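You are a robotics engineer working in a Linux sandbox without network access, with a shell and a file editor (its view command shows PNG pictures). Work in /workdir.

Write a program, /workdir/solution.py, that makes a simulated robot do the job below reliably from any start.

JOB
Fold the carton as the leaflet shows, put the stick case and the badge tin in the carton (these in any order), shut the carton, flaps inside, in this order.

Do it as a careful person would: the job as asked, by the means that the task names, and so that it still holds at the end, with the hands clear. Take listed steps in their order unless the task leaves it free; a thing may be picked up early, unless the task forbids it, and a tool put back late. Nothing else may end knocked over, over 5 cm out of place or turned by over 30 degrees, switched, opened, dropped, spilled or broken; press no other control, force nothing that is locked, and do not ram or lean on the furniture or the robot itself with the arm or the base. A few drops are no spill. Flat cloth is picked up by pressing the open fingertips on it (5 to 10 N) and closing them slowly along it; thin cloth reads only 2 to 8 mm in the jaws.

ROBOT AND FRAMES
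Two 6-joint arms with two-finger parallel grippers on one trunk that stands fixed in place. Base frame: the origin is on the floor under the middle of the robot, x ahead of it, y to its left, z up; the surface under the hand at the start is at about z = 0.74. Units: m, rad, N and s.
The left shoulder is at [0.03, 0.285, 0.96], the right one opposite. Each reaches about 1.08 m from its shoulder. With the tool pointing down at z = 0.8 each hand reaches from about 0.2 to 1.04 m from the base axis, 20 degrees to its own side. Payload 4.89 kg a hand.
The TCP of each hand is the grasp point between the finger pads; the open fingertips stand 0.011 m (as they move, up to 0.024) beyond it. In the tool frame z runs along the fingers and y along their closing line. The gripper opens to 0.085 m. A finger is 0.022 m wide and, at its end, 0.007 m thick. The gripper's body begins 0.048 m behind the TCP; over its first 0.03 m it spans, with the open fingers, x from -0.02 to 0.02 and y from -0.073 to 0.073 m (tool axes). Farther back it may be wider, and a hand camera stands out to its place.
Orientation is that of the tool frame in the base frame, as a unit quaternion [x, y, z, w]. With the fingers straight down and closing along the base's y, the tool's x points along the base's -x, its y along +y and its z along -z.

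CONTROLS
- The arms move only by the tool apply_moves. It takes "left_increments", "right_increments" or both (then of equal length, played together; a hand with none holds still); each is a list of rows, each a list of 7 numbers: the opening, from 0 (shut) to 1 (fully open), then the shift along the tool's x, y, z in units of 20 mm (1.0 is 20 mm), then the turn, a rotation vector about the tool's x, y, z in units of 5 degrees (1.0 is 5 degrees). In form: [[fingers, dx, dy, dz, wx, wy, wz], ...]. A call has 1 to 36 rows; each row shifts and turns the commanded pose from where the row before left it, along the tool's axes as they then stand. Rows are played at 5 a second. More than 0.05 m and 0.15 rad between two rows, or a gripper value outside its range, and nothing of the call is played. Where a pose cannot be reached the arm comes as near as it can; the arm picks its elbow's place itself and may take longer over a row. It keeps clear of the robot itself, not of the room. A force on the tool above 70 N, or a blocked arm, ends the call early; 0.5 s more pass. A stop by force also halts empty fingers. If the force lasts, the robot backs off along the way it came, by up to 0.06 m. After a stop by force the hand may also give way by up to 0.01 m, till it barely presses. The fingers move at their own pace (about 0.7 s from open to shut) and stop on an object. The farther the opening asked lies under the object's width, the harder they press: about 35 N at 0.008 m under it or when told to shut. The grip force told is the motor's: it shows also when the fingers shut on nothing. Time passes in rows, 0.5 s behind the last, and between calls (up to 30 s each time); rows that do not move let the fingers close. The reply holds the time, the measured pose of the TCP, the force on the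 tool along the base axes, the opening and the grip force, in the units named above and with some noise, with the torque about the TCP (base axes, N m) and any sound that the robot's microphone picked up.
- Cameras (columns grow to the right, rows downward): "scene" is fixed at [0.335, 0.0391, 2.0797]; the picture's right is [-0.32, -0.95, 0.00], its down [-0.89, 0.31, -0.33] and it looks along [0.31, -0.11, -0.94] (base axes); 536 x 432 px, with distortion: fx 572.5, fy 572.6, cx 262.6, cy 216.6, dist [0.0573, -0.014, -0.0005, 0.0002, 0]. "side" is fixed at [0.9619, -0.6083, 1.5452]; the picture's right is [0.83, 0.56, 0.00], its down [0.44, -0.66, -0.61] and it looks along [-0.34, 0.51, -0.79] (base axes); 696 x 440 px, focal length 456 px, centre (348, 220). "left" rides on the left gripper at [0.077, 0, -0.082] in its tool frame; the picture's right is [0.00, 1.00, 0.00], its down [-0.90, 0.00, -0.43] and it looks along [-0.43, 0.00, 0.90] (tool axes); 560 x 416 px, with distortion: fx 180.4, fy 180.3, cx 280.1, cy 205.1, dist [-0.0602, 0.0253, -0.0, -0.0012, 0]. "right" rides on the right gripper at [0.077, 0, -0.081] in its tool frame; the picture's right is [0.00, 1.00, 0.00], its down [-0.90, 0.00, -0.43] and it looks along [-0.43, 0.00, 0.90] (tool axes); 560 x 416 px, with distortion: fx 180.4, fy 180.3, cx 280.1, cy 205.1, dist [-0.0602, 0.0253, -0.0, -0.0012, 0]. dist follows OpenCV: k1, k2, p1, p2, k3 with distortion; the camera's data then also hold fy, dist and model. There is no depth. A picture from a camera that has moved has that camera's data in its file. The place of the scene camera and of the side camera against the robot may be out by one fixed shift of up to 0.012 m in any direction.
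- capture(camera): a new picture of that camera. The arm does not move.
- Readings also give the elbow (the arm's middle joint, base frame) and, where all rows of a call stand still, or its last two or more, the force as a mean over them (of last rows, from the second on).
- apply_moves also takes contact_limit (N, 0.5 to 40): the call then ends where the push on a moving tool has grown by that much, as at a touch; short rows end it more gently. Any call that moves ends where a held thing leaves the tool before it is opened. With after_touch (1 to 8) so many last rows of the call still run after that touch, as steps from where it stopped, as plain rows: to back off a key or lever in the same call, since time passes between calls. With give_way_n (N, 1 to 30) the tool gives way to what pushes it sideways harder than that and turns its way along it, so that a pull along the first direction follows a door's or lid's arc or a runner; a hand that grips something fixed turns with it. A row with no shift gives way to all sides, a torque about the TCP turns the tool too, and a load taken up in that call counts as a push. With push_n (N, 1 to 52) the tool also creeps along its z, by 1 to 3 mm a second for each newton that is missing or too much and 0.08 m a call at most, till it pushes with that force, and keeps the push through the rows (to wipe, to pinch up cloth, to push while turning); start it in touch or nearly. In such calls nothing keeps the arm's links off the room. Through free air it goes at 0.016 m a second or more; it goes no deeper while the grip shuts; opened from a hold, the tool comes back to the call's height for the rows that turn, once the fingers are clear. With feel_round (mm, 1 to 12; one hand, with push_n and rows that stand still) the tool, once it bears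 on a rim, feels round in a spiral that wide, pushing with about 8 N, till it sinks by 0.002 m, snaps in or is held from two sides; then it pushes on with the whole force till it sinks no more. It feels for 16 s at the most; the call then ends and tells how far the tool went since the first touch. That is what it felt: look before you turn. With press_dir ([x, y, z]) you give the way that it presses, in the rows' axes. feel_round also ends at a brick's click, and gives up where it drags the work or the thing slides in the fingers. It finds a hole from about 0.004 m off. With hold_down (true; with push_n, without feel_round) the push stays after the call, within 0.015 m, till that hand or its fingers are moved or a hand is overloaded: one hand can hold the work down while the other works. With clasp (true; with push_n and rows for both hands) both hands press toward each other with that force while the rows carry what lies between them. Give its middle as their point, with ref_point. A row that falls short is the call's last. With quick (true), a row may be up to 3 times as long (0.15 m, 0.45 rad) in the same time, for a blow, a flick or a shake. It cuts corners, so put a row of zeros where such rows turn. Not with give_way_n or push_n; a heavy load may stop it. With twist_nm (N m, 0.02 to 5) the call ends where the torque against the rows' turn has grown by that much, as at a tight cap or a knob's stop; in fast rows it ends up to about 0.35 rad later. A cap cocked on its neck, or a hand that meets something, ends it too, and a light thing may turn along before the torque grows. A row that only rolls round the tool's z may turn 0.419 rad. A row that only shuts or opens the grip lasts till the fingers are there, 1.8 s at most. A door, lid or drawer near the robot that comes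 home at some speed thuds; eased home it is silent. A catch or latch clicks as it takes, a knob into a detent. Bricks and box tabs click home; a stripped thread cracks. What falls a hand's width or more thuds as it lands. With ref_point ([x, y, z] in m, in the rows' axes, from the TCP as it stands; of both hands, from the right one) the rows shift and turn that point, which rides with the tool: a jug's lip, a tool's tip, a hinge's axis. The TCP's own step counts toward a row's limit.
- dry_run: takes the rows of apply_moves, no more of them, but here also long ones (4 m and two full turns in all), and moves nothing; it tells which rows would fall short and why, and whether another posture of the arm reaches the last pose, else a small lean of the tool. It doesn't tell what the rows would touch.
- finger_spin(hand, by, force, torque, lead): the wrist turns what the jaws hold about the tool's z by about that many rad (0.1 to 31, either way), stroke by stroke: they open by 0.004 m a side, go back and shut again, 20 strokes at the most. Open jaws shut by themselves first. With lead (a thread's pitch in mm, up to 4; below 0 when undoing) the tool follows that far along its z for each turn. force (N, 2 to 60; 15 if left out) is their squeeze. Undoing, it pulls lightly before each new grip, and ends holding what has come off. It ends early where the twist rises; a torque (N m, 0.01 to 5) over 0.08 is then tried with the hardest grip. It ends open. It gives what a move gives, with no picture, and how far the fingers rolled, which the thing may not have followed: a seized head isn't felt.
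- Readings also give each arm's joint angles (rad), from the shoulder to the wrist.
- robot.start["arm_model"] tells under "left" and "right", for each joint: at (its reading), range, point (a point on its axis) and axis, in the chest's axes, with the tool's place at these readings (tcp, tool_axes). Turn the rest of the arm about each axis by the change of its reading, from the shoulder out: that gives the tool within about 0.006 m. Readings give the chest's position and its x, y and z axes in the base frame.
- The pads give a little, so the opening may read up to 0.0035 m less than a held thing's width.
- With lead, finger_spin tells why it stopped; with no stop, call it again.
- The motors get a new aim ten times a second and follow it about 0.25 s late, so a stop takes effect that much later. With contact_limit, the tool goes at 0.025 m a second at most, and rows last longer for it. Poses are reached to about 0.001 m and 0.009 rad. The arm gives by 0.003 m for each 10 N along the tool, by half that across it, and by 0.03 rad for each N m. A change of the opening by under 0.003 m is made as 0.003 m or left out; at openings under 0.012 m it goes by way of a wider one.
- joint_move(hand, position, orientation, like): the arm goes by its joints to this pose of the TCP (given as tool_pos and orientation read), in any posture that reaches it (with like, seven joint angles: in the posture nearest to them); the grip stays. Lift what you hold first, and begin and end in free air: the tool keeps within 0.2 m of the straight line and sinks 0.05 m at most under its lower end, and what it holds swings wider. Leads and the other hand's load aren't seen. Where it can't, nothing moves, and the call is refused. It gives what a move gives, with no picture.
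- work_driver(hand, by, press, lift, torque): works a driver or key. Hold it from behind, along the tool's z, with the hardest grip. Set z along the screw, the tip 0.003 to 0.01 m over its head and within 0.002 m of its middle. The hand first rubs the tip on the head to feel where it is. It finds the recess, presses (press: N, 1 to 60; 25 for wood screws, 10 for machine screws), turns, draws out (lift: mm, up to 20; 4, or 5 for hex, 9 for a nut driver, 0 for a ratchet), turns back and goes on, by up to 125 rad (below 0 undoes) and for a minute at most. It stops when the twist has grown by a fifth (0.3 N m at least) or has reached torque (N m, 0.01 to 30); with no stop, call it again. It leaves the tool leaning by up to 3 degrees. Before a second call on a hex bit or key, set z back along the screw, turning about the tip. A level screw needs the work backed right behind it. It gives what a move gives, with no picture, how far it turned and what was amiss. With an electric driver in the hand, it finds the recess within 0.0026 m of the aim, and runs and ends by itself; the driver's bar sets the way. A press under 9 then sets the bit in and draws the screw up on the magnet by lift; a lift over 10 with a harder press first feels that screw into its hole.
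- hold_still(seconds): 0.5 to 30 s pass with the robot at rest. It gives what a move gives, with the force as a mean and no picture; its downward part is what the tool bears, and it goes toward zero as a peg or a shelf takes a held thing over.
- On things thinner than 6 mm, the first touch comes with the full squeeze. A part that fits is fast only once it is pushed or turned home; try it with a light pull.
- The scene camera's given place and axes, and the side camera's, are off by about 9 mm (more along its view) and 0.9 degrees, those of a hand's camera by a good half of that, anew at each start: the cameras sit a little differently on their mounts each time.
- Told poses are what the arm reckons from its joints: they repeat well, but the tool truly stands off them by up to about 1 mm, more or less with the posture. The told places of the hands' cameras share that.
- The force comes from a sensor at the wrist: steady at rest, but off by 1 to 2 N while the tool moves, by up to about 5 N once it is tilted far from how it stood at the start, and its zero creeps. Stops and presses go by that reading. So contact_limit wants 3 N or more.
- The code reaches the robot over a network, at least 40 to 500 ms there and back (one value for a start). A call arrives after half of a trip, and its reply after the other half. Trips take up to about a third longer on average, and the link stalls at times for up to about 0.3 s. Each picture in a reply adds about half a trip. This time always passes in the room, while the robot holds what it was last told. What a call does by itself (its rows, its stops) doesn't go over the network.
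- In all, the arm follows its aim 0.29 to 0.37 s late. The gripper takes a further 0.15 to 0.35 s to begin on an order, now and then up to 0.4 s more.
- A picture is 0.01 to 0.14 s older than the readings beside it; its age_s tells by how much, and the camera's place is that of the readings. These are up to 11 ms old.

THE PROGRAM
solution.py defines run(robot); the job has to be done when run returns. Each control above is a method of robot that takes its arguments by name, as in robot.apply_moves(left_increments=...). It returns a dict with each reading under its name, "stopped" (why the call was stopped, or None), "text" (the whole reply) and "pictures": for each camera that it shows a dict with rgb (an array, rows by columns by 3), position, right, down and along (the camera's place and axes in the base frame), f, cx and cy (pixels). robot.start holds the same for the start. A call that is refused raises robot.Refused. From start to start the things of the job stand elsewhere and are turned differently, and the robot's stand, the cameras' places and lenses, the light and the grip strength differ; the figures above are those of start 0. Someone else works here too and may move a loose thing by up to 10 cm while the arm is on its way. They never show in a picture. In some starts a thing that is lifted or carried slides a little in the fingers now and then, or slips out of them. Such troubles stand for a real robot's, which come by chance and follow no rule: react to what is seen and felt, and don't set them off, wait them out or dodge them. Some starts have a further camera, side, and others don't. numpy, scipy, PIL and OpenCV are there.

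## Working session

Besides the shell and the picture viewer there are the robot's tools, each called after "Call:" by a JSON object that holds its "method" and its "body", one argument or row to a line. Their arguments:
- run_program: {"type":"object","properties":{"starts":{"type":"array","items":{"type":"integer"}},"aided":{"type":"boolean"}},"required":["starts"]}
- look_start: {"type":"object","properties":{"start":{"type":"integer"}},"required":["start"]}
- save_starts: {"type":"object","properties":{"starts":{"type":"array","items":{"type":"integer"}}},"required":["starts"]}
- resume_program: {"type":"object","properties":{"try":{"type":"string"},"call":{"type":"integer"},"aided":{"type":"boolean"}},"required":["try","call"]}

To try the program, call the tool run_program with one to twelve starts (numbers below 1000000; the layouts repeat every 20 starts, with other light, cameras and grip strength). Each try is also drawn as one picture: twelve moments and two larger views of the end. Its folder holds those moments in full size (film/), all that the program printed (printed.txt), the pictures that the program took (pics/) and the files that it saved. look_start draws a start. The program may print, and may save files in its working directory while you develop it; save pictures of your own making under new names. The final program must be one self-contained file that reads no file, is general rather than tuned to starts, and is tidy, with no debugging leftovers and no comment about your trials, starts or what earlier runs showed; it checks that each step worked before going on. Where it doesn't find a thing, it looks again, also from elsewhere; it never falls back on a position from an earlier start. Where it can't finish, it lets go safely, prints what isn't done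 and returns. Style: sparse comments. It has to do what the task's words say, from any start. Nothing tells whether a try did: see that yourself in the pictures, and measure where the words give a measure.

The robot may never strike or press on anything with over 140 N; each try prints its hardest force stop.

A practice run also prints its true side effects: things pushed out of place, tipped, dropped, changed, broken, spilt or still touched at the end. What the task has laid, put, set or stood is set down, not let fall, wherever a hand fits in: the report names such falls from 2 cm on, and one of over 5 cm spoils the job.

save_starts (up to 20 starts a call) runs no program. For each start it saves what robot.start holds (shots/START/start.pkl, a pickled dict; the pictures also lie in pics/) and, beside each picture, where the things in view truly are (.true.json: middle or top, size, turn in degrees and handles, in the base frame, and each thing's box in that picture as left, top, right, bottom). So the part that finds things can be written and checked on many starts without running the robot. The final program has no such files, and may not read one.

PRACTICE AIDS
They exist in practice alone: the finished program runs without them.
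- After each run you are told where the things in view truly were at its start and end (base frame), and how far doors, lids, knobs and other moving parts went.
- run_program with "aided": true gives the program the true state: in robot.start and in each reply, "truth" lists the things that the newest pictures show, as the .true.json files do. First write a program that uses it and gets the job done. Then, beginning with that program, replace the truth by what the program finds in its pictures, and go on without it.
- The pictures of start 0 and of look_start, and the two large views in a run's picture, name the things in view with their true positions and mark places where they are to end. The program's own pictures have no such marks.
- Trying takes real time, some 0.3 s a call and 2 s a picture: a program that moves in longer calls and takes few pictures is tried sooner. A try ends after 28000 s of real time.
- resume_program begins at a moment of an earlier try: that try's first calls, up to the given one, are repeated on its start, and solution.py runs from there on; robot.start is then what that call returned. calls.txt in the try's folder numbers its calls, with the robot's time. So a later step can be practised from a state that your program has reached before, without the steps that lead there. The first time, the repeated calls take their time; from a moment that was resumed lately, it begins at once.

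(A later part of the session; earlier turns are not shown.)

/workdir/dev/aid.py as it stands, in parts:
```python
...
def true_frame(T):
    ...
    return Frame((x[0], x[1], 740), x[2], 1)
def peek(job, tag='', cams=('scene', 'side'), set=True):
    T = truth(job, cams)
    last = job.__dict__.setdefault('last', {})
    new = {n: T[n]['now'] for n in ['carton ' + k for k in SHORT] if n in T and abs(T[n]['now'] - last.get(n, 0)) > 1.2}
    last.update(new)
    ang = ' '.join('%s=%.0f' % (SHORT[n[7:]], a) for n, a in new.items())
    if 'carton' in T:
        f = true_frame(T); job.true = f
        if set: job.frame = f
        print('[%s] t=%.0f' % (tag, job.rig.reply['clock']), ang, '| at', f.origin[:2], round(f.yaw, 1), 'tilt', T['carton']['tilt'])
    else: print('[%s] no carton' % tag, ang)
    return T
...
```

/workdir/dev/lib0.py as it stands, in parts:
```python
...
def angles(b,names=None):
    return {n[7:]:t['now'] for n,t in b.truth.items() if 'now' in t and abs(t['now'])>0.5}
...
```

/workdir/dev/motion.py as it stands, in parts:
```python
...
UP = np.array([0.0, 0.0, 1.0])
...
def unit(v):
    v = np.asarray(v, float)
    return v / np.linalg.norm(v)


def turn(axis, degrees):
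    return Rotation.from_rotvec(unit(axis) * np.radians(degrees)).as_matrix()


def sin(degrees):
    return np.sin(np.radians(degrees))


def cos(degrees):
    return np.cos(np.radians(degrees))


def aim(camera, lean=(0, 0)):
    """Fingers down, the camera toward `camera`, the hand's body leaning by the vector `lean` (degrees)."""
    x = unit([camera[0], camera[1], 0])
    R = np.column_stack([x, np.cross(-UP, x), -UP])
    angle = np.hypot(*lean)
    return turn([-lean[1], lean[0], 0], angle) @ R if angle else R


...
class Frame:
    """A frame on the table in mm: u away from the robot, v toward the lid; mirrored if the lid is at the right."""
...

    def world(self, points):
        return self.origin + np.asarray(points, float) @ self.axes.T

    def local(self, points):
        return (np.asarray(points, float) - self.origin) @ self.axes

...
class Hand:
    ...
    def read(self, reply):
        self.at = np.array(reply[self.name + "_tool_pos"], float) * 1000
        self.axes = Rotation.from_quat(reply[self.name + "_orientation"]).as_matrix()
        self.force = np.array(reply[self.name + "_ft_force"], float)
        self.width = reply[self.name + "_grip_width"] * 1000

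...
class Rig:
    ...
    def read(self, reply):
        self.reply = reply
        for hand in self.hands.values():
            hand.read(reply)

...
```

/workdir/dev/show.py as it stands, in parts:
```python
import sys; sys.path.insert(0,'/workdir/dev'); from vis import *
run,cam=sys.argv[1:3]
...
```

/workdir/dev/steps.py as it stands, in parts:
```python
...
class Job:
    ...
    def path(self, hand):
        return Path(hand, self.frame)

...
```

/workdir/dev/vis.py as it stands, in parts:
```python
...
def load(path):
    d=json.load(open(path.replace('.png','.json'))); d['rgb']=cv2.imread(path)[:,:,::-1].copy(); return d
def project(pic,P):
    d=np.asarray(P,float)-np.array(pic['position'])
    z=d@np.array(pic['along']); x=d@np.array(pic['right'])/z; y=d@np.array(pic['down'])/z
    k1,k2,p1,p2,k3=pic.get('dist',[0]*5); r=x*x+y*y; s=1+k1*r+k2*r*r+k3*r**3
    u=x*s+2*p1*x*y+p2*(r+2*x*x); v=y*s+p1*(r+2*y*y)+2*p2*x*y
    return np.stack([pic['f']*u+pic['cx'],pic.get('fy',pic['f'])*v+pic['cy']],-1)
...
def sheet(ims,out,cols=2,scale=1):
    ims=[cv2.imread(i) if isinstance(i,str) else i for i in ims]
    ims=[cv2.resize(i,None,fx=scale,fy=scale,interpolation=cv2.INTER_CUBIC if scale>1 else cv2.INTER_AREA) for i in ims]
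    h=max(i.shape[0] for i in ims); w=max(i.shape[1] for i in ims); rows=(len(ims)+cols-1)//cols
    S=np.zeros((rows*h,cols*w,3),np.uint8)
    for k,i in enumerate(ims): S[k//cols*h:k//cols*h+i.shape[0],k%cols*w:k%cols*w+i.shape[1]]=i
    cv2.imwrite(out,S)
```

View /workdir/pics/t.png

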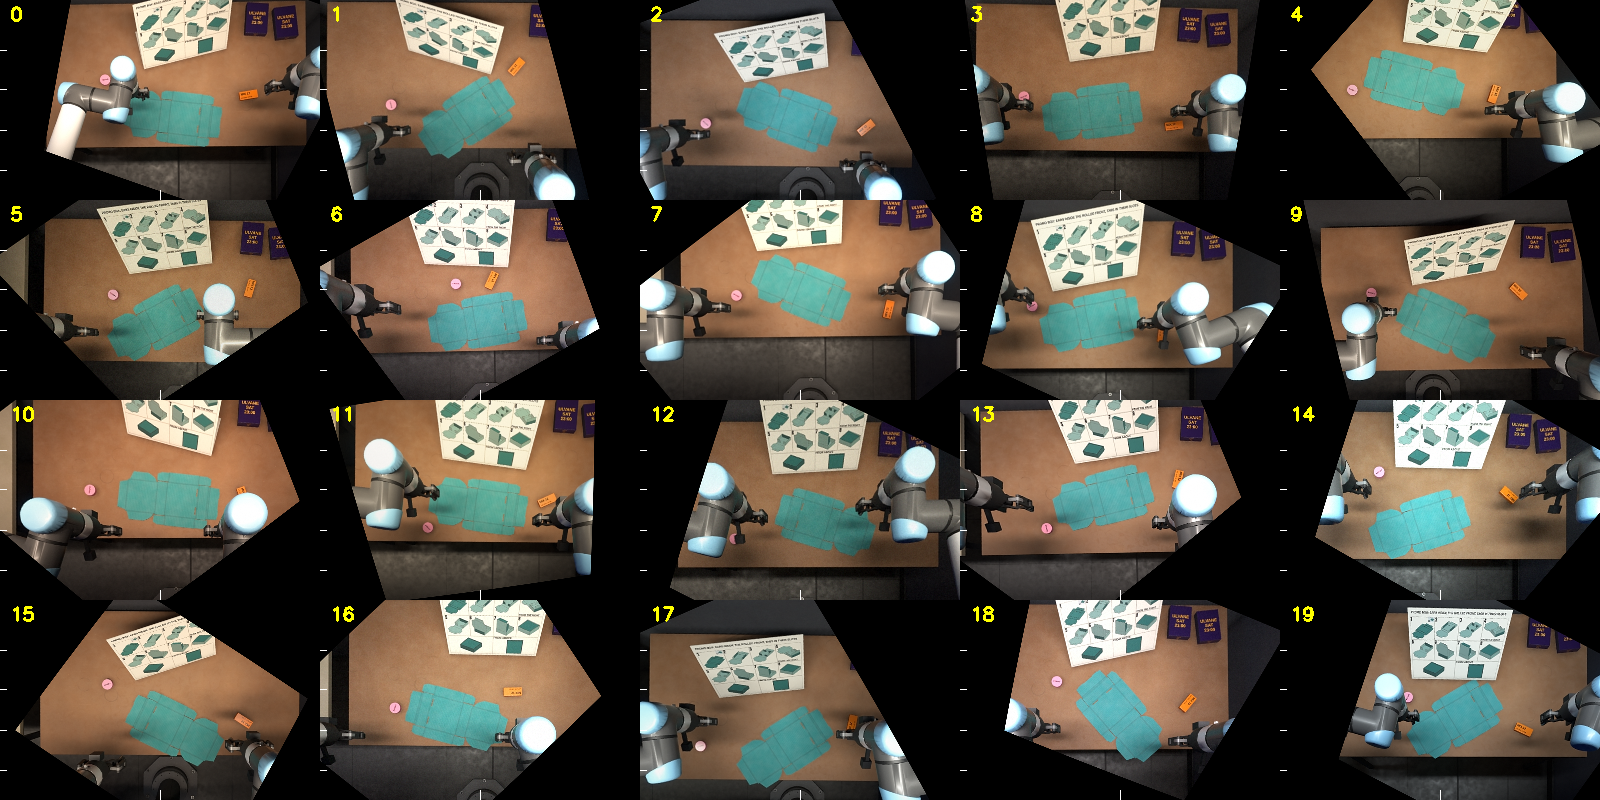

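```bash
cd /workdir
python3 - <<'E'
import sys,pickle; sys.path.insert(0,'dev'); from vis import *
s=pickle.load(open('shots/3/start.pkl','rb')); print({k:(v if k!='rgb' else v.shape) for k,v in s['pictures']['left'].items()})
S=set()
for n in range(20):
    T=json.load(open(glob.glob(f'shots/{n}/pics/*scene.true.json')[0])); T=T if isinstance(T,list) else T['things']
    for t in T:
        if t['name'] in('stick case','badge tin','carton inside','carton lid'): S.add((t['name'],str(t.get('size'))))
print(S)
ims=[glob.glob(f'shots/{n}/pics/*{"left" if n%2 else "right"}.png')[0] for n in range(20)]
sheet(ims,'pics/t.png',cols=5,scale=0.55)
E
```

```text
{'position': array([0.5725, 0.3949, 1.0685]), 'right': array([5.e-04, 1.e+00, 2.e-03]), 'down': array([ 0.9037, -0.0013,  0.4281]), 'along': array([ 0.4281,  0.0016, -0.9038]), 'f': 180.4, 'cx': 280.1, 'cy': 205.1, 'fy': 180.3, 'dist': array([-0.0602,  0.0253, -0.    , -0.0012,  0.    ]), 'model': 'radial', 'age_s': 0.019, 'rgb': (416, 560, 3)}
{('carton inside', '[0.136, 0.116]'), ('stick case', '[0.088, 0.04, 0.017]'), ('badge tin', '[0.051, 0.051, 0.017]'), ('carton lid', 'None')}
```

View /workdir/pics/t.png

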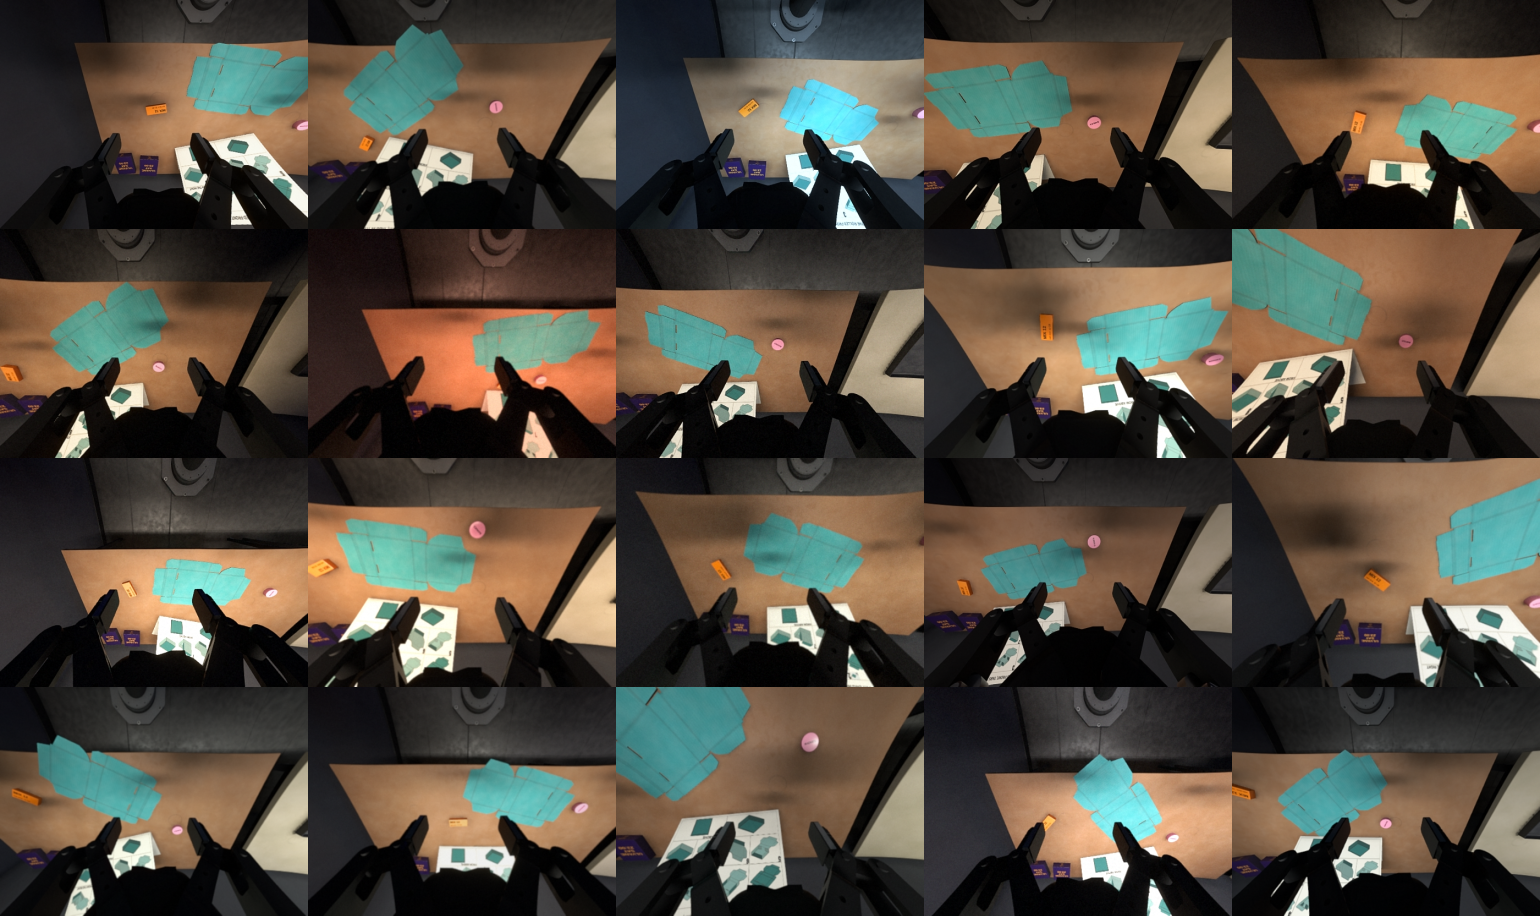

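```bash
cd /workdir; python3 - <<'E'
import sys,pickle; sys.path.insert(0,'dev'); from vis import *
np.set_printoptions(precision=2,suppress=True,linewidth=220)
for n in range(20):
    T={}
    for f in glob.glob(f'shots/{n}/pics/*.true.json'):
        J=json.load(open(f)); T.update({t['name']:t for t in (J if isinstance(J,list) else J['things'])})
    c=np.array(T['carton']['centre']); y=np.radians(T['carton']['yaw']); C=np.array([[np.cos(y),-np.sin(y),0],[np.sin(y),np.cos(y),0],[0,0,1]])
    for cam in('left','right'):
        p=load(glob.glob(f'shots/{n}/pics/*{cam}.png')[0])
        def col(P):
            q=project(p,P).round().astype(int); ok=(q[:,0]>0)&(q[:,0]<560)&(q[:,1]>0)&(q[:,1]<416)
            v=p['rgb'][q[ok,1],q[ok,0]].astype(float); v=v[v.sum(1)>100]
            return np.median(v,0) if len(v)>3 else np.full(3,np.nan)
        r=np.random.default_rng(0)
        teal=col(c+np.c_[r.uniform(-.07,.07,200),r.uniform(-.15,.25,200),np.zeros(200)]@C.T)
        tab=col(np.c_[c[0]+r.uniform(-.08,.08,300),r.choice([-1,1],300)*r.uniform(.3,.5,300),np.full(300,.74)])
        L=lambda v:np.array([np.log((v[1]+4)/(v[0]+4)),np.log((v[2]+4)/(v[1]+4)),np.log(v.sum())])
        o=[]
        for k in('stick case','badge tin'):
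            o.append(L(col(np.array(T[k]['centre'])+np.c_[r.uniform(-.014,.014,(60,2)),np.full(60,.008)]))-L(tab) if k in T else np.zeros(3))
        if (n+(cam=='left'))%2==0 or n in(2,6): print(n,cam[0],tab.round(),L(tab)[:2],'teal',L(teal)-L(tab),'case',o[0],'tin',o[1])
E
```

```text
0 r [150. 110.  82.] [-0.3  -0.28] teal [0.89 0.25 0.2 ] case [-0.28 -0.91  0.16] tin [0.04 0.38 0.64]
1 l [136.  99.  71.] [-0.31 -0.32] teal [0.94 0.27 0.14] case [-0.3  -1.19  0.24] tin [-0.15  0.43  0.59]
2 l [123.  93.  73.] [-0.27 -0.23] teal [0.93 0.25 0.33] case [nan nan nan] tin [-0.18  0.4   0.63]
2 r [152. 136. 114.] [-0.11 -0.17] teal [0.92 0.26 0.38] case [-0.25 -0.72  0.13] tin [nan nan nan]
3 l [114.  89.  60.] [-0.24 -0.37] teal [0.83 0.28 0.29] case [nan nan nan] tin [-0.25  0.44  0.71]
4 r [166. 121.  77.] [-0.31 -0.43] teal [0.86 0.31 0.23] case [-0.18 -0.44  0.2 ] tin [nan nan nan]
5 l [144.  98.  63.] [-0.37 -0.42] teal [0.93 0.31 0.25] case [-0.22 -0.52  0.27] tin [0.1  0.45 0.73]
6 l [112.  83.  64.] [-0.29 -0.25] teal [0.92 0.27 0.39] case [-0.2  -0.66  0.54] tin [-0.02  0.4   0.88]
6 r [217. 119.  74.] [-0.59 -0.46] teal [0.87 0.3  0.11] case [nan nan nan] tin [0.31 0.33 0.41]
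7 l [140. 100.  71.] [-0.33 -0.33] teal [0.96 0.28 0.28] case [nan nan nan] tin [-0.12  0.44  0.62]
8 r [162. 126.  90.] [-0.24 -0.32] teal [0.88 0.29 0.3 ] case [-0.38 -0.91 -0.14] tin [-0.18  0.44  0.4 ]
9 l [128.  86.  59.] [-0.38 -0.36] teal [0.93 0.26 0.28] case [nan nan nan] tin [-0.2   0.45  0.29]
10 r [219. 158. 110.] [-0.32 -0.35] teal [0.86 0.29 0.18] case [ 0.11 -0.09  0.2 ] tin [0.24 0.4  0.42]
11 l [184. 126.  83.] [-0.37 -0.4 ] teal [0.9  0.29 0.19] case [-0.   -0.44  0.25] tin [-0.2   0.48  0.14]
12 r [143. 119.  81.] [-0.18 -0.37] teal [0.82 0.33 0.14] case [-0.4  -1.23  0.04] tin [nan nan nan]
13 l [128.  92.  67.] [-0.32 -0.3 ] teal [0.94 0.29 0.2 ] case [-0.12 -0.3   0.01] tin [-0.1   0.43  0.52]
14 r [108.  81.  61.] [-0.28 -0.27] teal [0.93 0.26 0.6 ] case [-0.31 -1.14  0.28] tin [0.02 0.39 0.99]
15 l [144. 107.  78.] [-0.29 -0.3 ] teal [0.96 0.28 0.15] case [-0.25 -0.45 -0.14] tin [-0.01  0.42  0.66]
16 r [170. 131.  93.] [-0.25 -0.33] teal [0.88 0.3  0.17] case [-0.01 -0.14  0.29] tin [0.04 0.43 0.49]
17 l [114.  87.  68.] [-0.26 -0.23] teal [0.93 0.23 0.27] case [nan nan nan] tin [-0.05  0.32  0.62]
18 r [216. 162. 117.] [-0.28 -0.32] teal [0.88 0.32 0.17] case [-0.05 -0.4   0.05] tin [0.26 0.33 0.43]
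19 l [141. 109.  81.] [-0.25 -0.28] teal [0.94 0.29 0.18] case [-0.35 -1.3   0.03] tin [-0.1   0.44  0.67]
```

```bash
cd /workdir; python3 - <<'E'
import sys,pickle; sys.path.insert(0,'dev'); from vis import *; from kin import Kin
exec(open('dev/motion.py').read())
for n in range(20):
    T={}
    for f in glob.glob(f'shots/{n}/pics/*.true.json'):
        J=json.load(open(f)); T.update({t['name']:t for t in (J if isinstance(J,list) else J['things'])})
    s=pickle.load(open(f'shots/{n}/start.pkl','rb')); o=[]
    for k in('stick case','badge tin'):
        c=np.array(T[k]['centre']); h='left' if c[1]>0 else 'right'; K=Kin(s['arm_model'][h]); r=[]
        for z in(0.76,0.95):
            q,e=K.ik(np.array([c[0],c[1],z]),aim((-1,0))); r.append('%.2f'%q[2] if e<1e-3 else 'NO')
        o.append('%s (%.2f %.2f %4.0f) %s'%(k[:5],c[0],c[1],T[k]['yaw'],'/'.join(r)))
    c=T['carton']['centre']; print(n,'carton %.2f %.2f %4.0f'%(c[0],c[1],T['carton']['yaw']),*o,'z %.2f %.2f'%(s['left_tool_pos'][2],s['right_tool_pos'][2]),sorted(k for k in T if 'carton' not in k and k not in('stick case','badge tin')))
E
```

```text
0 carton 0.65 -0.10   -7 stick (0.76 -0.41  -81) 1.53/1.38 badge (0.84 0.30   98) 1.17/0.99 z 0.99 1.07 []
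1 carton 0.69 0.01   33 stick (0.91 -0.18  -40) 0.65/0.30 badge (0.72 0.43   15) 1.66/1.50 z 1.03 1.07 []
2 carton 0.64 0.01  -19 stick (0.61 -0.32  -50) 2.00/1.83 badge (0.62 0.47 -131) 1.98/1.82 z 1.03 1.06 []
3 carton 0.71 0.06    8 stick (0.64 -0.28  -82) 1.89/1.73 badge (0.77 0.46  -68) 1.50/1.34 z 0.99 0.99 []
4 carton 0.85 0.18  165 stick (0.78 -0.28  160) 1.42/1.26 badge (0.80 0.42 -112) 1.39/1.23 z 1.06 0.98 []
5 carton 0.68 -0.03   29 stick (0.83 -0.44  164) 1.25/1.08 badge (0.79 0.24   54) 1.33/1.16 z 1.01 1.02 []
6 carton 0.66 -0.05    8 stick (0.86 -0.06  154) 0.70/0.40 badge (0.85 0.12   86) 0.91/0.70 z 1.05 1.02 []
7 carton 0.77 -0.06  -22 stick (0.69 -0.43  -14) 1.77/1.61 badge (0.77 0.32 -120) 1.48/1.32 z 1.04 1.04 []
8 carton 0.65 0.09   11 stick (0.58 -0.20  174) 1.98/1.81 badge (0.71 0.43  116) 1.70/1.54 z 1.04 0.98 []
9 carton 0.65 0.04  155 stick (0.79 -0.38 -135) 1.40/1.24 badge (0.80 0.35 -104) 1.38/1.22 z 1.00 1.07 []
10 carton 0.74 -0.12   -6 stick (0.76 -0.42 -161) 1.53/1.38 badge (0.79 0.32  174) 1.40/1.24 z 1.01 1.08 []
11 carton 0.73 -0.04   -7 stick (0.77 -0.32  -65) 1.49/1.33 badge (0.63 0.27 -135) 1.91/1.75 z 1.02 1.08 []
12 carton 0.65 -0.07  163 stick (0.68 -0.48 -156) 1.81/1.65 badge (0.55 0.31 -172) 2.17/1.99 z 1.05 1.04 []
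13 carton 0.79 0.03   13 stick (0.86 -0.28  166) 1.07/0.88 badge (0.64 0.37 -166) 1.94/1.77 z 1.06 1.07 []
14 carton 0.65 0.02   18 stick (0.77 -0.35   49) 1.48/1.32 badge (0.88 0.28  -55) 0.98/0.78 z 1.02 0.98 []
15 carton 0.62 -0.02  154 stick (0.64 -0.41   58) 1.94/1.77 badge (0.81 0.26  -71) 1.26/1.09 z 1.04 1.06 []
16 carton 0.66 0.18  166 stick (0.78 -0.15   92) 1.28/1.11 badge (0.69 0.41  -18) 1.77/1.61 z 0.99 1.05 []
17 carton 0.56 0.02   33 stick (0.64 -0.25  -11) 1.85/1.69 badge (0.53 0.49  107) 2.25/2.06 z 1.01 1.08 ['leaflet']
18 carton 0.72 0.03  131 stick (0.73 -0.34  140) 1.61/1.45 badge (0.84 0.30   81) 1.18/1.00 z 1.01 1.03 []
19 carton 0.68 -0.13   31 stick (0.59 -0.42 -115) 2.07/1.90 badge (0.75 0.15  -24) 1.38/1.22 z 1.03 1.08 []
```

```bash
cd /workdir; cat > dev/vision.py <<'E'


CARD = 3.0


class Panel:
    """A panel of the blank: its outline and hinge as they lie flat (mm, carton frame)."""

    def __init__(self, parent, hinge, out, outline):
        self.parent, self.outline = parent, np.array(outline, float)
        self.hinge, self.out = np.array([*hinge, CARD / 2]), np.array([*out, 0.0])

    def covers(self, point, margin=0.0):
        return cv2.pointPolygonTest(self.outline.astype(np.float32), tuple(point), True) > -margin

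    def edges(self):
        return zip(self.outline, np.roll(self.outline, -1, 0))


def cut_blank():
    def across(parent, hinge, half):
        return Panel(parent, (0, hinge), (0, np.sign(hinge)), half + [(-u, v) for u, v in half[::-1]])

    panels = {
        "base": across(None, 0, [(81.5, -76.5), (81.5, 76.5)]),
        "front": across("base", -76.5, [(81.5, -76.5), (81.5, -124.6)]),
        "top": across("front", -124.6, [(78, -124.6), (78, -131.4)]),
        "inner": across("top", -131.4, [(77.5, -131.4), (74.5, -177.9), (60, -177.9), (58, -180.7), (29, -180.7), (27, -177.9)]),
        "back": across("base", 76.5, [(81.5, 76.5), (81.5, 124.6)]),
        "lid": across("back", 124.6, [(77, 124.6), (77, 267.6)]),
        "flap": across("lid", 267.6, [(75, 267.6), (61, 306.4)]),
    }
    for s in (-1, 1):
        for name, parent, hinge, out, outline in (
            ("side", "base", (81.5, 0), (1, 0), [(81.5, -73.2), (129.8, -73.2), (129.8, 73.1), (81.5, 73.1)]),
            ("front ear", ("side", s), (105, -73.2), (0, -1), [(83.5, -73.2), (83.5, -131.6), (120, -131.6), (128, -124), (128, -73.2)]),
            ("back ear", ("side", s), (105, 73.1), (0, 1), [(83.5, 73.1), (83.5, 127.2), (120, 127.2), (128, 120), (128, 73.1)]),
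            ("wing", "lid", (77, 196), (1, 0), [(77, 131.6), (88, 134.6), (96, 142.6), (104, 153.6), (111, 165.6), (115, 175), (115, 245), (77, 261)]),
        ):
            panels[name, s] = Panel(parent, np.multiply(hinge, (s, 1)), np.multiply(out, (s, 1)), np.multiply(outline, (s, 1)))
    for name, panel in panels.items():
        joined = [other for key, other in panels.items() if key == panel.parent or other.parent == name]
        panel.cuts = [(a, b) for a, b in panel.edges() if not any(other.covers((a + b) / 2, 0.2) for other in joined)]
    return panels


PANELS = cut_blank()


class Shape:
    """The carton with its creases at given angles; it tells where places of the flat blank are then."""

    def __init__(self, angles):
        self.angles, self.poses = angles, {None: (np.eye(3), np.zeros(3))}
        for name, panel in PANELS.items():
            R, t = self.poses[panel.parent]
            Q = turn(np.cross(panel.out, UP), angles[name]) if angles.get(name) else np.eye(3)
            self.poses[name] = R @ Q, t + R @ (panel.hinge - Q @ panel.hinge)

    def place(self, name, flat, z):
        R, t = self.poses[name]
        return np.column_stack([flat, np.broadcast_to(z, len(flat))]) @ R.T + t

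    def face(self, name, eye):
        """The height, in the flat blank, of the face that is turned to `eye`."""
        R, t = self.poses[name]
        return CARD * ((eye - t) @ R[:, 2] > CARD / 2)

    def lies_flat(self, name):
        return self.poses[name][0][2, 2] > 0.9999


def sample(image, pixels):
    flat = pixels.reshape(1, -1, 2).astype(np.float32)
    parts = [cv2.remap(image, flat[:, k:k + 30000], None, cv2.INTER_LINEAR)[0] for k in range(0, flat.shape[1], 30000)]
    return np.concatenate(parts).reshape(pixels.shape[:-1] + image.shape[2:])


def hues(rgb):
    logs = np.log(rgb + 4)
    return logs[..., 1] - logs[..., 0], logs[..., 2] - logs[..., 1]


class Camera:
    """What is learnt about a hand's camera: how it sits on its mount, and the table's colour in it."""

    def __init__(self):
        self.error, self.table = np.zeros(6), None


class View:
    """An undistorted picture whose colours are judged against the table's."""

    def __init__(self, picture, camera):
        self.camera = camera
        self.focal, self.centre = np.array([picture["f"], picture.get("fy", picture["f"])]), np.array([picture["cx"], picture["cy"]])
        self.position = np.array(picture["position"], float) * 1000
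        self.axes = np.array([picture["right"], picture["down"], picture["along"]], float)
        K = np.vstack([np.column_stack([np.diag(self.focal), self.centre]), UP])
        rgb = cv2.undistort(np.asarray(picture["rgb"], np.float32), K, np.array(picture.get("dist", [0.0] * 5)))
        self.rgb = rgb = cv2.GaussianBlur(rgb, (0, 0), 0.6)
        green, blue = hues(rgb)
        if camera.table is None:
            bright = rgb.sum(2) > 0.4 * np.percentile(rgb.sum(2), 85)
            camera.table = np.median(rgb[bright & (green < np.percentile(green[bright], 20) + 0.1)], 0)
        self.green, self.blue = green - hues(camera.table)[0], blue - hues(camera.table)[1]
        self.light = rgb.sum(2) / camera.table.sum()
        self.tint = rgb[..., 1] / camera.table[1] - rgb[..., 0] / camera.table[0]
        self.teal = ((self.green > 0.55) & (self.light > 0.12)).astype(np.float32)
        self.table = ((self.green < 0.2) & (self.light > 0.15)).astype(np.float32)

    def ahead(self, points, error=None):
        error = self.camera.error if error is None else error
        return ((points - self.position) @ self.axes.T - error[:3]) @ Rotation.from_rotvec(np.radians(error[3:])).as_matrix()

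    def pixels(self, ahead):
        return ahead[..., :2] / np.maximum(ahead[..., 2:], 1e-3) * self.focal + self.centre

    def project(self, points, error=None):
        return self.pixels(self.ahead(points, error))

    def fill(self, image, ahead, value):
        near = 10.0
        if ahead[:, 2].min() < near:
            kept = []
            for a, b in zip(ahead, np.roll(ahead, -1, 0)):
                if a[2] >= near:
                    kept.append(a)
                if (a[2] >= near) != (b[2] >= near):
                    kept.append(a + (b - a) * (near - a[2]) / (b[2] - a[2]))
            ahead = np.array(kept)
        if len(ahead):
            cv2.fillPoly(image, [np.round(self.pixels(ahead) * 16).astype(np.int32)], value, shift=4)

    def draw(self, frame, shape):
        """Where the carton's teal faces would show; its cut edges are brown."""
        image = np.zeros(self.teal.shape, np.float32)
        eye = frame.local(self.position)
        origin, *ends = self.ahead(frame.world(np.vstack([np.zeros(3), np.eye(3)])))
        axes = np.array(ends) - origin

        def distance(name):
            return np.inf if shape.lies_flat(name) else np.linalg.norm(shape.place(name, PANELS[name].outline, 0).mean(0) - eye)

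        for name in sorted(PANELS, key=distance, reverse=True):
            self.fill(image, origin + shape.place(name, PANELS[name].outline, shape.face(name, eye)) @ axes, 1)
            if not shape.lies_flat(name):
                R, t = shape.poses[name]
                from_panel = ((eye - t) @ R)[:2]
                for a, b in PANELS[name].cuts:
                    normal = np.array([b[1] - a[1], a[0] - b[0]]) * PANELS[name].winding
                    if normal @ (from_panel - a) > 0:
                        self.fill(image, origin + shape.place(name, [a, b, b, a], [0, 0, CARD, CARD]) @ axes, 0)
        return image

    def outline(self, frame, shape, names, reach):
        """Places on these panels' rims that stand against the table, and where the picture has them."""
        eye = frame.local(self.position)
        places, onward = [], []
        for name in names:
            flat, step = PANELS[name].rim
            places.append(shape.place(name, flat, shape.face(name, eye)))
            onward.append(shape.place(name, flat + step, shape.face(name, eye)))
        places = np.vstack(places)
        at = self.project(frame.world(places))
        along = self.project(frame.world(np.vstack(onward))) - at
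        along /= np.linalg.norm(along, axis=1, keepdims=True) + 1e-9
        normal = along[:, ::-1] * (1, -1)
        drawn = self.draw(frame, shape)
        normal *= np.sign(sample(drawn, at - 2 * normal) - sample(drawn, at + 2 * normal))[:, None]
        sides = sample(drawn, at[:, None] + np.array([-4, -2, 2, 4, 6])[:, None] * normal[:, None]) > 0.5
        inside = np.all((at > 8) & (at < np.array(drawn.shape[::-1]) - 8), 1)
        keep = inside & np.all(sides == (1, 1, 0, 0, 0), 1)
        places, at, along, normal = places[keep], at[keep], along[keep], normal[keep]
        if not len(at):
            return places, normal, at, 0
        steps = np.arange(-reach - 3, reach + 3.1, 0.5)
        line = at[:, None] + steps[:, None] * normal[:, None]
        tint = sum(sample(self.tint, line + k * along[:, None]) for k in (-1, 0, 1)) / 3
        drop = (tint[:, 4:-8] - tint[:, 8:-4])
        sound = (sample(self.teal, line)[:, :-12] > 0.9) & (sample(self.table, line)[:, 12:] > 0.9)
        best = np.argmax(drop * sound * np.exp(-(steps[6:-6] / reach) ** 2), 1).clip(1, drop.shape[1] - 2)
        rows = np.arange(len(at))
        before, peak, after = (drop[rows, best + k] for k in (-1, 0, 1))
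        offset = steps[6:-6][best] + 0.25 * np.clip((after - before) / (2 * peak - before - after + 1e-9), -1, 1)
        found = sound[rows, best] & (peak > 0.02)
        seen = sample(self.teal + self.table, at - 3 * normal) + sample(self.teal + self.table, at + 3 * normal) > 1.8
        return places[found], normal[found], (at + offset[:, None] * normal)[found], seen.sum()


for _panel in PANELS.values():
    _panel.winding = np.sign(cv2.contourArea(_panel.outline.astype(np.float32), True))
    _rim = [(a + (b - a) * k, unit(b - a)) for a, b in _panel.edges() for n in [int(np.linalg.norm(b - a) / 3)] for k in (np.arange(n) + 0.5) / max(n, 1)]
    _panel.rim = np.array(_rim).transpose(1, 0, 2)


def fit(views, frame, shape, names, reaches=(10, 5, 3), calibrate=False):
    """Move the frame till the panels' rims lie on the pictures' edges. Gives it, and the share of the rims that match."""
    cameras = list({id(view.camera): view.camera for view in views}.values()) * calibrate
    for reach in reaches:
        edges = [view.outline(frame, shape, names, reach) for view in views]
        if sum(len(edge[0]) for edge in edges) < 25:
            return frame, 0.0

        def misses(x):
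            moved, errors = frame.moved(*x[:3]), dict(zip(cameras, x[3:].reshape(-1, 6)))
            parts = [np.sum((view.project(moved.world(places), errors.get(view.camera)) - pixels) * normal, 1)
                     for view, (places, normal, pixels, _) in zip(views, edges)]
            return np.concatenate(parts + [x[:3] * 0.02] + [e * (0.1, 0.1, 0.1, 0.5, 0.5, 0.5) for e in errors.values()])

        result = least_squares(misses, np.concatenate([np.zeros(3)] + [c.error for c in cameras]), loss="cauchy", f_scale=reach / 5)
        frame = frame.moved(*result.x[:3])
        for camera, error in zip(cameras, result.x[3:].reshape(-1, 6)):
            camera.error = error
    return frame, np.sum(np.abs(result.fun) < 1.5) / max(sum(edge[3] for edge in edges), 25)


def search(views, frames, shape, span, turns):
    """The frame, among these and those round them, in which the carton covers the most teal and the least table."""
    grid = np.mgrid[-156:157:13, -208:335:13].reshape(2, -1).T.astype(float)
    card = np.vstack([shape.place(name, grid[[panel.covers(p) for p in grid]].reshape(-1, 2), CARD) for name, panel in PANELS.items()])
    ground = np.column_stack([grid, np.zeros(len(grid))])
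    gap = np.linalg.norm(ground[:, None, :2] - card[None, :, :2], axis=2).min(1)
    ring = ground[(gap > 10) & (gap < 30)]
    places, weights = np.vstack([card, ring]), np.r_[np.ones(len(card)), -np.ones(len(ring))]
    images = [view.teal - view.table for view in views]

    def best(frame, span, step, turns):
        shifts = np.mgrid[-span:span + 1:step, -span:span + 1:step, 0:1].reshape(3, -1).T
        results = []
        for yaw in turns:
            points = frame.moved(0, 0, yaw).world(places) + shifts[:, None]
            score = sum(sample(image, view.project(points)) for view, image in zip(views, images)) @ weights
            results.append((score.max(), frame.moved(*shifts[score.argmax(), :2], yaw)))
        return max(results, key=lambda result: result[0])

    rough = [best(frame, span, 20, range(-turns, turns + 1, 10))[1] for frame in frames]
    return max((best(frame, 20, 4, range(-8, 9, 2)) for frame in rough), key=lambda result: result[0])[1]


def measure(views, frame, angles, name, candidates):
    """The angle of one crease that fits the pictures best."""
    costs = np.zeros(len(candidates))
    for view in views:
        against = (0.7 - np.clip(view.green / 0.9, 0, 1)) * (view.light > 0.12)
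        costs += [np.sum(view.draw(frame, Shape({**angles, name: a})) * against) for a in candidates]
    return candidates[np.argmin(costs)]
E
python3 - <<'E'
s=open('dev/motion.py').read()
s=s.replace('''    def world(self, points):''','''    def moved(self, x, y, yaw=0):
        return Frame(self.origin + (x, y, 0), self.yaw + yaw, self.mirror)

    def world(self, points):''')
open('dev/motion.py','w').write(s)
E
cat > dev/off.py <<'E'
import sys,pickle,glob,json,time; sys.path.insert(0,'/workdir/dev')
import vis
exec(open('/workdir/dev/motion.py').read()+open('/workdir/dev/vision.py').read())
src=open('/workdir/dev/aid.py').read(); exec(src[:src.index('def peek')])
def shot_truth(n):
    T={}
    for f in glob.glob(f'/workdir/shots/{n}/pics/*.true.json'):
        J=json.load(open(f)); T.update({t['name']:t for t in (J if isinstance(J,list) else J['things'])})
    return T
def delta(f,t): return np.r_[t.local(f.origin)[:2], (f.yaw-t.yaw)*t.mirror, f.mirror*t.mirror]
E
python3 - <<'E'
exec(open('/workdir/dev/off.py').read())
for n in range(20):
    s=pickle.load(open(f'shots/{n}/start.pkl','rb')); t=true_frame(shot_truth(n)); t0=time.time()
    V=[View(s['pictures'][h],Camera()) for h in('left','right')]
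    f=search(V,[Frame((680,0,740),0,m) for m in(1,-1)],Shape({}),240,70); t1=time.time()
    g,q=fit(V,f,Shape({}),PANELS)
    print(n,delta(f,t),delta(g,t),'%.2f'%q,V[0].camera.table,'%.1f %.1f'%(t1-t0,time.time()-t1))
E
```

```text
0 [-0.8 -4.3  1.3  1. ] [-4.7 -2.1  0.1  1. ] 0.92 [128.   90.6  65. ] 2.0 0.0
1 [-2.4 -1.6  0.7  1. ] [-0.4  0.1  0.8  1. ] 1.03 [135.4  97.6  68.7] 1.8 0.0
2 [-2.6 -4.9 -1.   1. ] [ 0.7 -8.1 -0.   1. ] 0.99 [135.3 100.2  76.6] 2.0 0.0
3 [-4.   1.9 -0.   1. ] [-2.6 -0.3  0.5  1. ] 0.94 [131.1  91.4  61.7] 2.0 0.0
4 [-7.2  2.2 -0.8  1. ] [-4.   3.7 -0.3  1. ] 0.83 [221.6 165.4 112.7] 1.9 0.0
5 [-2.2  2.5  1.   1. ] [-1.1  1.1  0.5  1. ] 1.01 [144.9  98.7  64. ] 1.8 0.0
6 [-3.4 -1.4 -0.2  1. ] [ 1.4 -3.1  0.7  1. ] 0.90 [125.9  92.   71.1] 1.9 0.0
7 [0.6 0.5 0.4 1. ] [ 0.1  1.4 -0.1  1. ] 1.05 [143.5 103.8  73.8] 1.9 0.0
8 [-7.2  4.2 -1.3  1. ] [-4.   2.  -0.6  1. ] 0.98 [140.1 108.4  79.7] 1.9 0.0
9 [-1.6 -0.7 -1.1  1. ] [-0.6  1.1 -0.1  1. ] 1.05 [136.7  92.   62.5] 1.8 0.0
10 [-2.4 -0.8  0.2  1. ] [-3.8 -1.2 -1.9  1. ] 0.76 [187.2 135.9  92.5] 1.8 0.0
11 [ 1.1  0.9 -0.6  1. ] [ 4.2 -3.9 -0.5  1. ] 0.62 [182.7 124.7  82.3] 1.8 0.0
12 [-0.8  4.2 -0.9  1. ] [ 0.3 -0.5  0.3  1. ] 0.89 [113.6  82.5  58. ] 1.9 0.0
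13 [-11.5   9.5  -1.2   1. ] [-7.5  4.7 -0.1  1. ] 0.82 [119.   84.9  62.3] 1.8 0.0
14 [ 1.3 -5.8  0.4  1. ] [-3.6 -2.8  0.1  1. ] 1.28 [155.3 117.1  87. ] 1.9 0.1
15 [-4.8  3.5  0.3  1. ] [-3.4  6.7  0.2  1. ] 0.88 [142.4 107.9  79.2] 1.7 0.0
16 [-1.6  1.9 -0.3  1. ] [-0.2  2.   0.2  1. ] 0.99 [139.8 108.9  82.4] 1.7 0.0
17 [ 6.9  1.3 -1.3  1. ] [5.3 1.  0.1 1. ] 0.98 [116.3  88.4  66.1] 1.8 0.0
18 [-0.5  3.6 -1.1  1. ] [-0.5  2.4 -0.1  1. ] 0.88 [175.5 131.9  99.4] 1.7 0.0
19 [-2.8  2.5 -0.8  1. ] [0.3 2.4 0.1 1. ] 0.99 [130.   98.8  74.1] 1.7 0.0
```

```bash
cd /workdir; cat >> dev/vision.py <<'E'


def table_edge(views, level):
    """How far ahead of the robot the table begins."""
    x, y = np.arange(250.0, 800, 2), np.arange(-400.0, 401, 10)
    ground = np.stack([*np.meshgrid(x, y), np.full((len(y), len(x)), level)], -1)
    starts = []
    for view in views:
        pixels = view.project(ground)
        top = sample((view.table + view.teal) * (view.light > 0.35), pixels) > 0.5
        shown = sample(np.ones_like(view.light), pixels) > 0.99
        run = cv2.erode(top.astype(np.uint8), np.ones((1, 15), np.uint8), anchor=(0, 0))
        starts += [x[k] for row, k in enumerate(run.argmax(1)) if run[row, k] and k > 3 and shown[row, k - 3]]
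    return np.median(starts) if len(starts) > 10 else None


class Item:
    HEIGHT = 17.0

    def __init__(self, name, length, width, berth):
        self.name, self.length, self.width, self.berth = name, length, width, berth
        self.round = length == width
        self.radius = width / 2 if self.round else np.hypot(length, width) / 2
        self.at, self.yaw = None, 0.0

    def colour(self, view):
        """How much each pixel looks like the pink tin or the orange case."""
        if self.round:
            return np.clip(view.blue / 0.2 - 0.5, 0, 1) * (view.green < 0.45) * (view.light > 0.5)
        around = cv2.medianBlur(np.clip(view.light * 80, 0, 255).astype(np.uint8), 61) / 80
        glare = np.clip(view.light / (around + 0.05) - 1, 0, 0.3) * (view.blue < 0.05)
        return np.clip(-view.blue / 0.25 + glare / 0.2 - 0.4, 0, 1) * (view.green < 0.3) * (view.light > 0.2)

    def match(self, view, centre, span, step, yaws):
        """The best score, place and turn of the item's outline within `span` of `centre`."""
        size = self.radius + 16
        a, b = np.mgrid[-size:size + 0.1:step, -size:size + 0.1:step]
        x, y = np.mgrid[-span - size:span + size + 0.1:step, -span - size:span + size + 0.1:step]
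        pixels = view.project(centre + np.stack([x, y, 0 * x], -1))
        colour = sample(self.colour(view).astype(np.float32), pixels)
        bare = sample(view.table + view.teal, pixels) * (1 - colour)
        results = []
        for yaw in [0] if self.round else yaws:
            along, across = np.abs(a * cos(yaw) + b * sin(yaw)), np.abs(b * cos(yaw) - a * sin(yaw))
            outside = np.hypot(a, b) - self.radius if self.round else np.maximum(along - self.length / 2, across - self.width / 2)
            body = np.clip(0.5 - outside / 6, 0, 1)
            ring = np.clip(0.5 + outside / 6, 0, 1) * (outside < 14)
            score = sum(cv2.matchTemplate(image, (mask / mask.sum()).astype(np.float32), cv2.TM_CCORR) for image, mask in ((colour, body), (bare, ring))) - 1
            k = np.unravel_index(score.argmax(), score.shape)
            results.append((score[k], centre + (x[k] - a[0, 0], y[k] - b[0, 0], 0), yaw))
        return max(results, key=lambda result: result[0])

    def find(self, views, centre, span):
        """Look for the item with its middle at the height of `centre`."""
        results = []
        for view in views:
            _, at, yaw = self.match(view, np.array(centre, float), span, 4, range(0, 180, 10))
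            results.append(self.match(view, at, 8, 1, yaw + np.arange(-8, 8.1, 1)))
        self.score, at, yaw = max(results, key=lambda result: result[0])
        if self.score > 0.45:
            self.at, self.yaw = at, yaw
        return self.score > 0.45
E
python3 - <<'E'
exec(open('/workdir/dev/off.py').read())
for n in range(20):
    s=pickle.load(open(f'shots/{n}/start.pkl','rb')); T=shot_truth(n); t0=time.time()
    V=[View(s['pictures'][h],Camera()) for h in('left','right')]; o=[]
    for it in (Item('stick case',88,40,0),Item('badge tin',51,51,0)):
        for v in V:
            ok=it.find([v],(700,0,748.5),600); c=np.array(T[it.name]['centre'])*1000
            o.append('%.2f '%it.score+('%4.0f %4.0f %3.0f'%(*(it.at-c)[:2],0 if it.round else (it.yaw-T[it.name]['yaw']+90)%180-90) if ok else ' '*13))
    print('%2d'%n,table_edge(V[:1],740),table_edge(V[1:],740),' | '.join(o),'%.1f'%(time.time()-t0))
E
```

```text
 0 508.0 514.0 0.45               | 0.79    3   -1   1 | 0.31               | 0.47   -2  -24   0 0.2
 1 512.0 512.0 0.67   -8   13  -2 | 0.65    3   -6   6 | 0.80   -6    0   0 | 0.64    4    2   0 0.2
 2 410.0 408.0 0.52  473  913 -39 | 0.84   -6   -4  -1 | 0.82    1   -1   0 | 0.28               0.2
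 3 509.0 512.0 0.37               | 0.85    3   -2   0 | 0.82   -4   -2   0 | 0.25               0.2
 4 566.0 558.0 0.45               | 0.82   -1   -1   1 | 0.70   11    4   0 | 0.24               0.2
 5 460.0 452.0 0.48  259  886   7 | 0.71   -1   -2   6 | 0.75   -4   -1   0 | 0.61    5   27   0 0.2
 6 519.0 506.0 0.63    5  -10  -3 | 0.54  100 -462  26 | 0.66   14  -11   0 | 0.59    6    7   0 0.2
 7 562.0 558.0 0.46  366  -71  22 | 0.81    2   -2   0 | 0.82    4   -5   0 | 0.29               0.2
 8 410.0 406.0 0.52  519  805 -85 | 0.83   -4    5   1 | 0.78    3   -1   0 | 0.64   -4   20   0 0.2
 9 550.0 406.0 0.51  289  787  46 | 0.61    5   -3   0 | 0.81   -3   -3   0 | 0.61    9   25   0 0.2
10 566.0 550.0 0.63   17  -20   0 | 0.54   -9    3   1 | 0.28               | 0.64   -6   15   0 0.2
11 560.0 552.0 0.63    1  -10   0 | 0.74   -3    4   2 | 0.78    4   -4   0 | 0.63   -5   29   0 0.2
12 410.0 408.0 0.50  407  883  67 | 0.69   -2    2  -2 | 0.82    2   -3   0 | 0.35               0.2
13 504.0 508.0 0.55  -14    9   4 | 0.78   -9    5   0 | 0.86   -8    0   0 | 0.64    4   21   0 0.2
14 456.0 515.0 0.56  373  898  41 | 0.65   12   -7  -4 | 0.67    5   -3   0 | 0.41               0.2
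15 460.0 452.0 0.55  -11   25  -4 | 0.81   -7   -6   0 | 0.71   -4   -2   0 | 0.64   -1    2   0 0.2
16 514.0 508.0 0.55    6    8  21 | 0.67  207 -214  65 | 0.75    4   -2   0 | 0.63    5   11   0 0.2
17 462.0 364.0 0.48  405  825 -80 | 0.80    4    2   0 | 0.81   -1    5   0 | 0.35               0.2
18 508.0 512.0 0.40               | 0.68    0    6  16 | 0.68    3   -1   0 | 0.57  -11  -18   0 0.2
19 460.0 458.0 0.43               | 0.84    1    0   0 | 0.71    1    1   0 | 0.63    7   17   0 0.2
```

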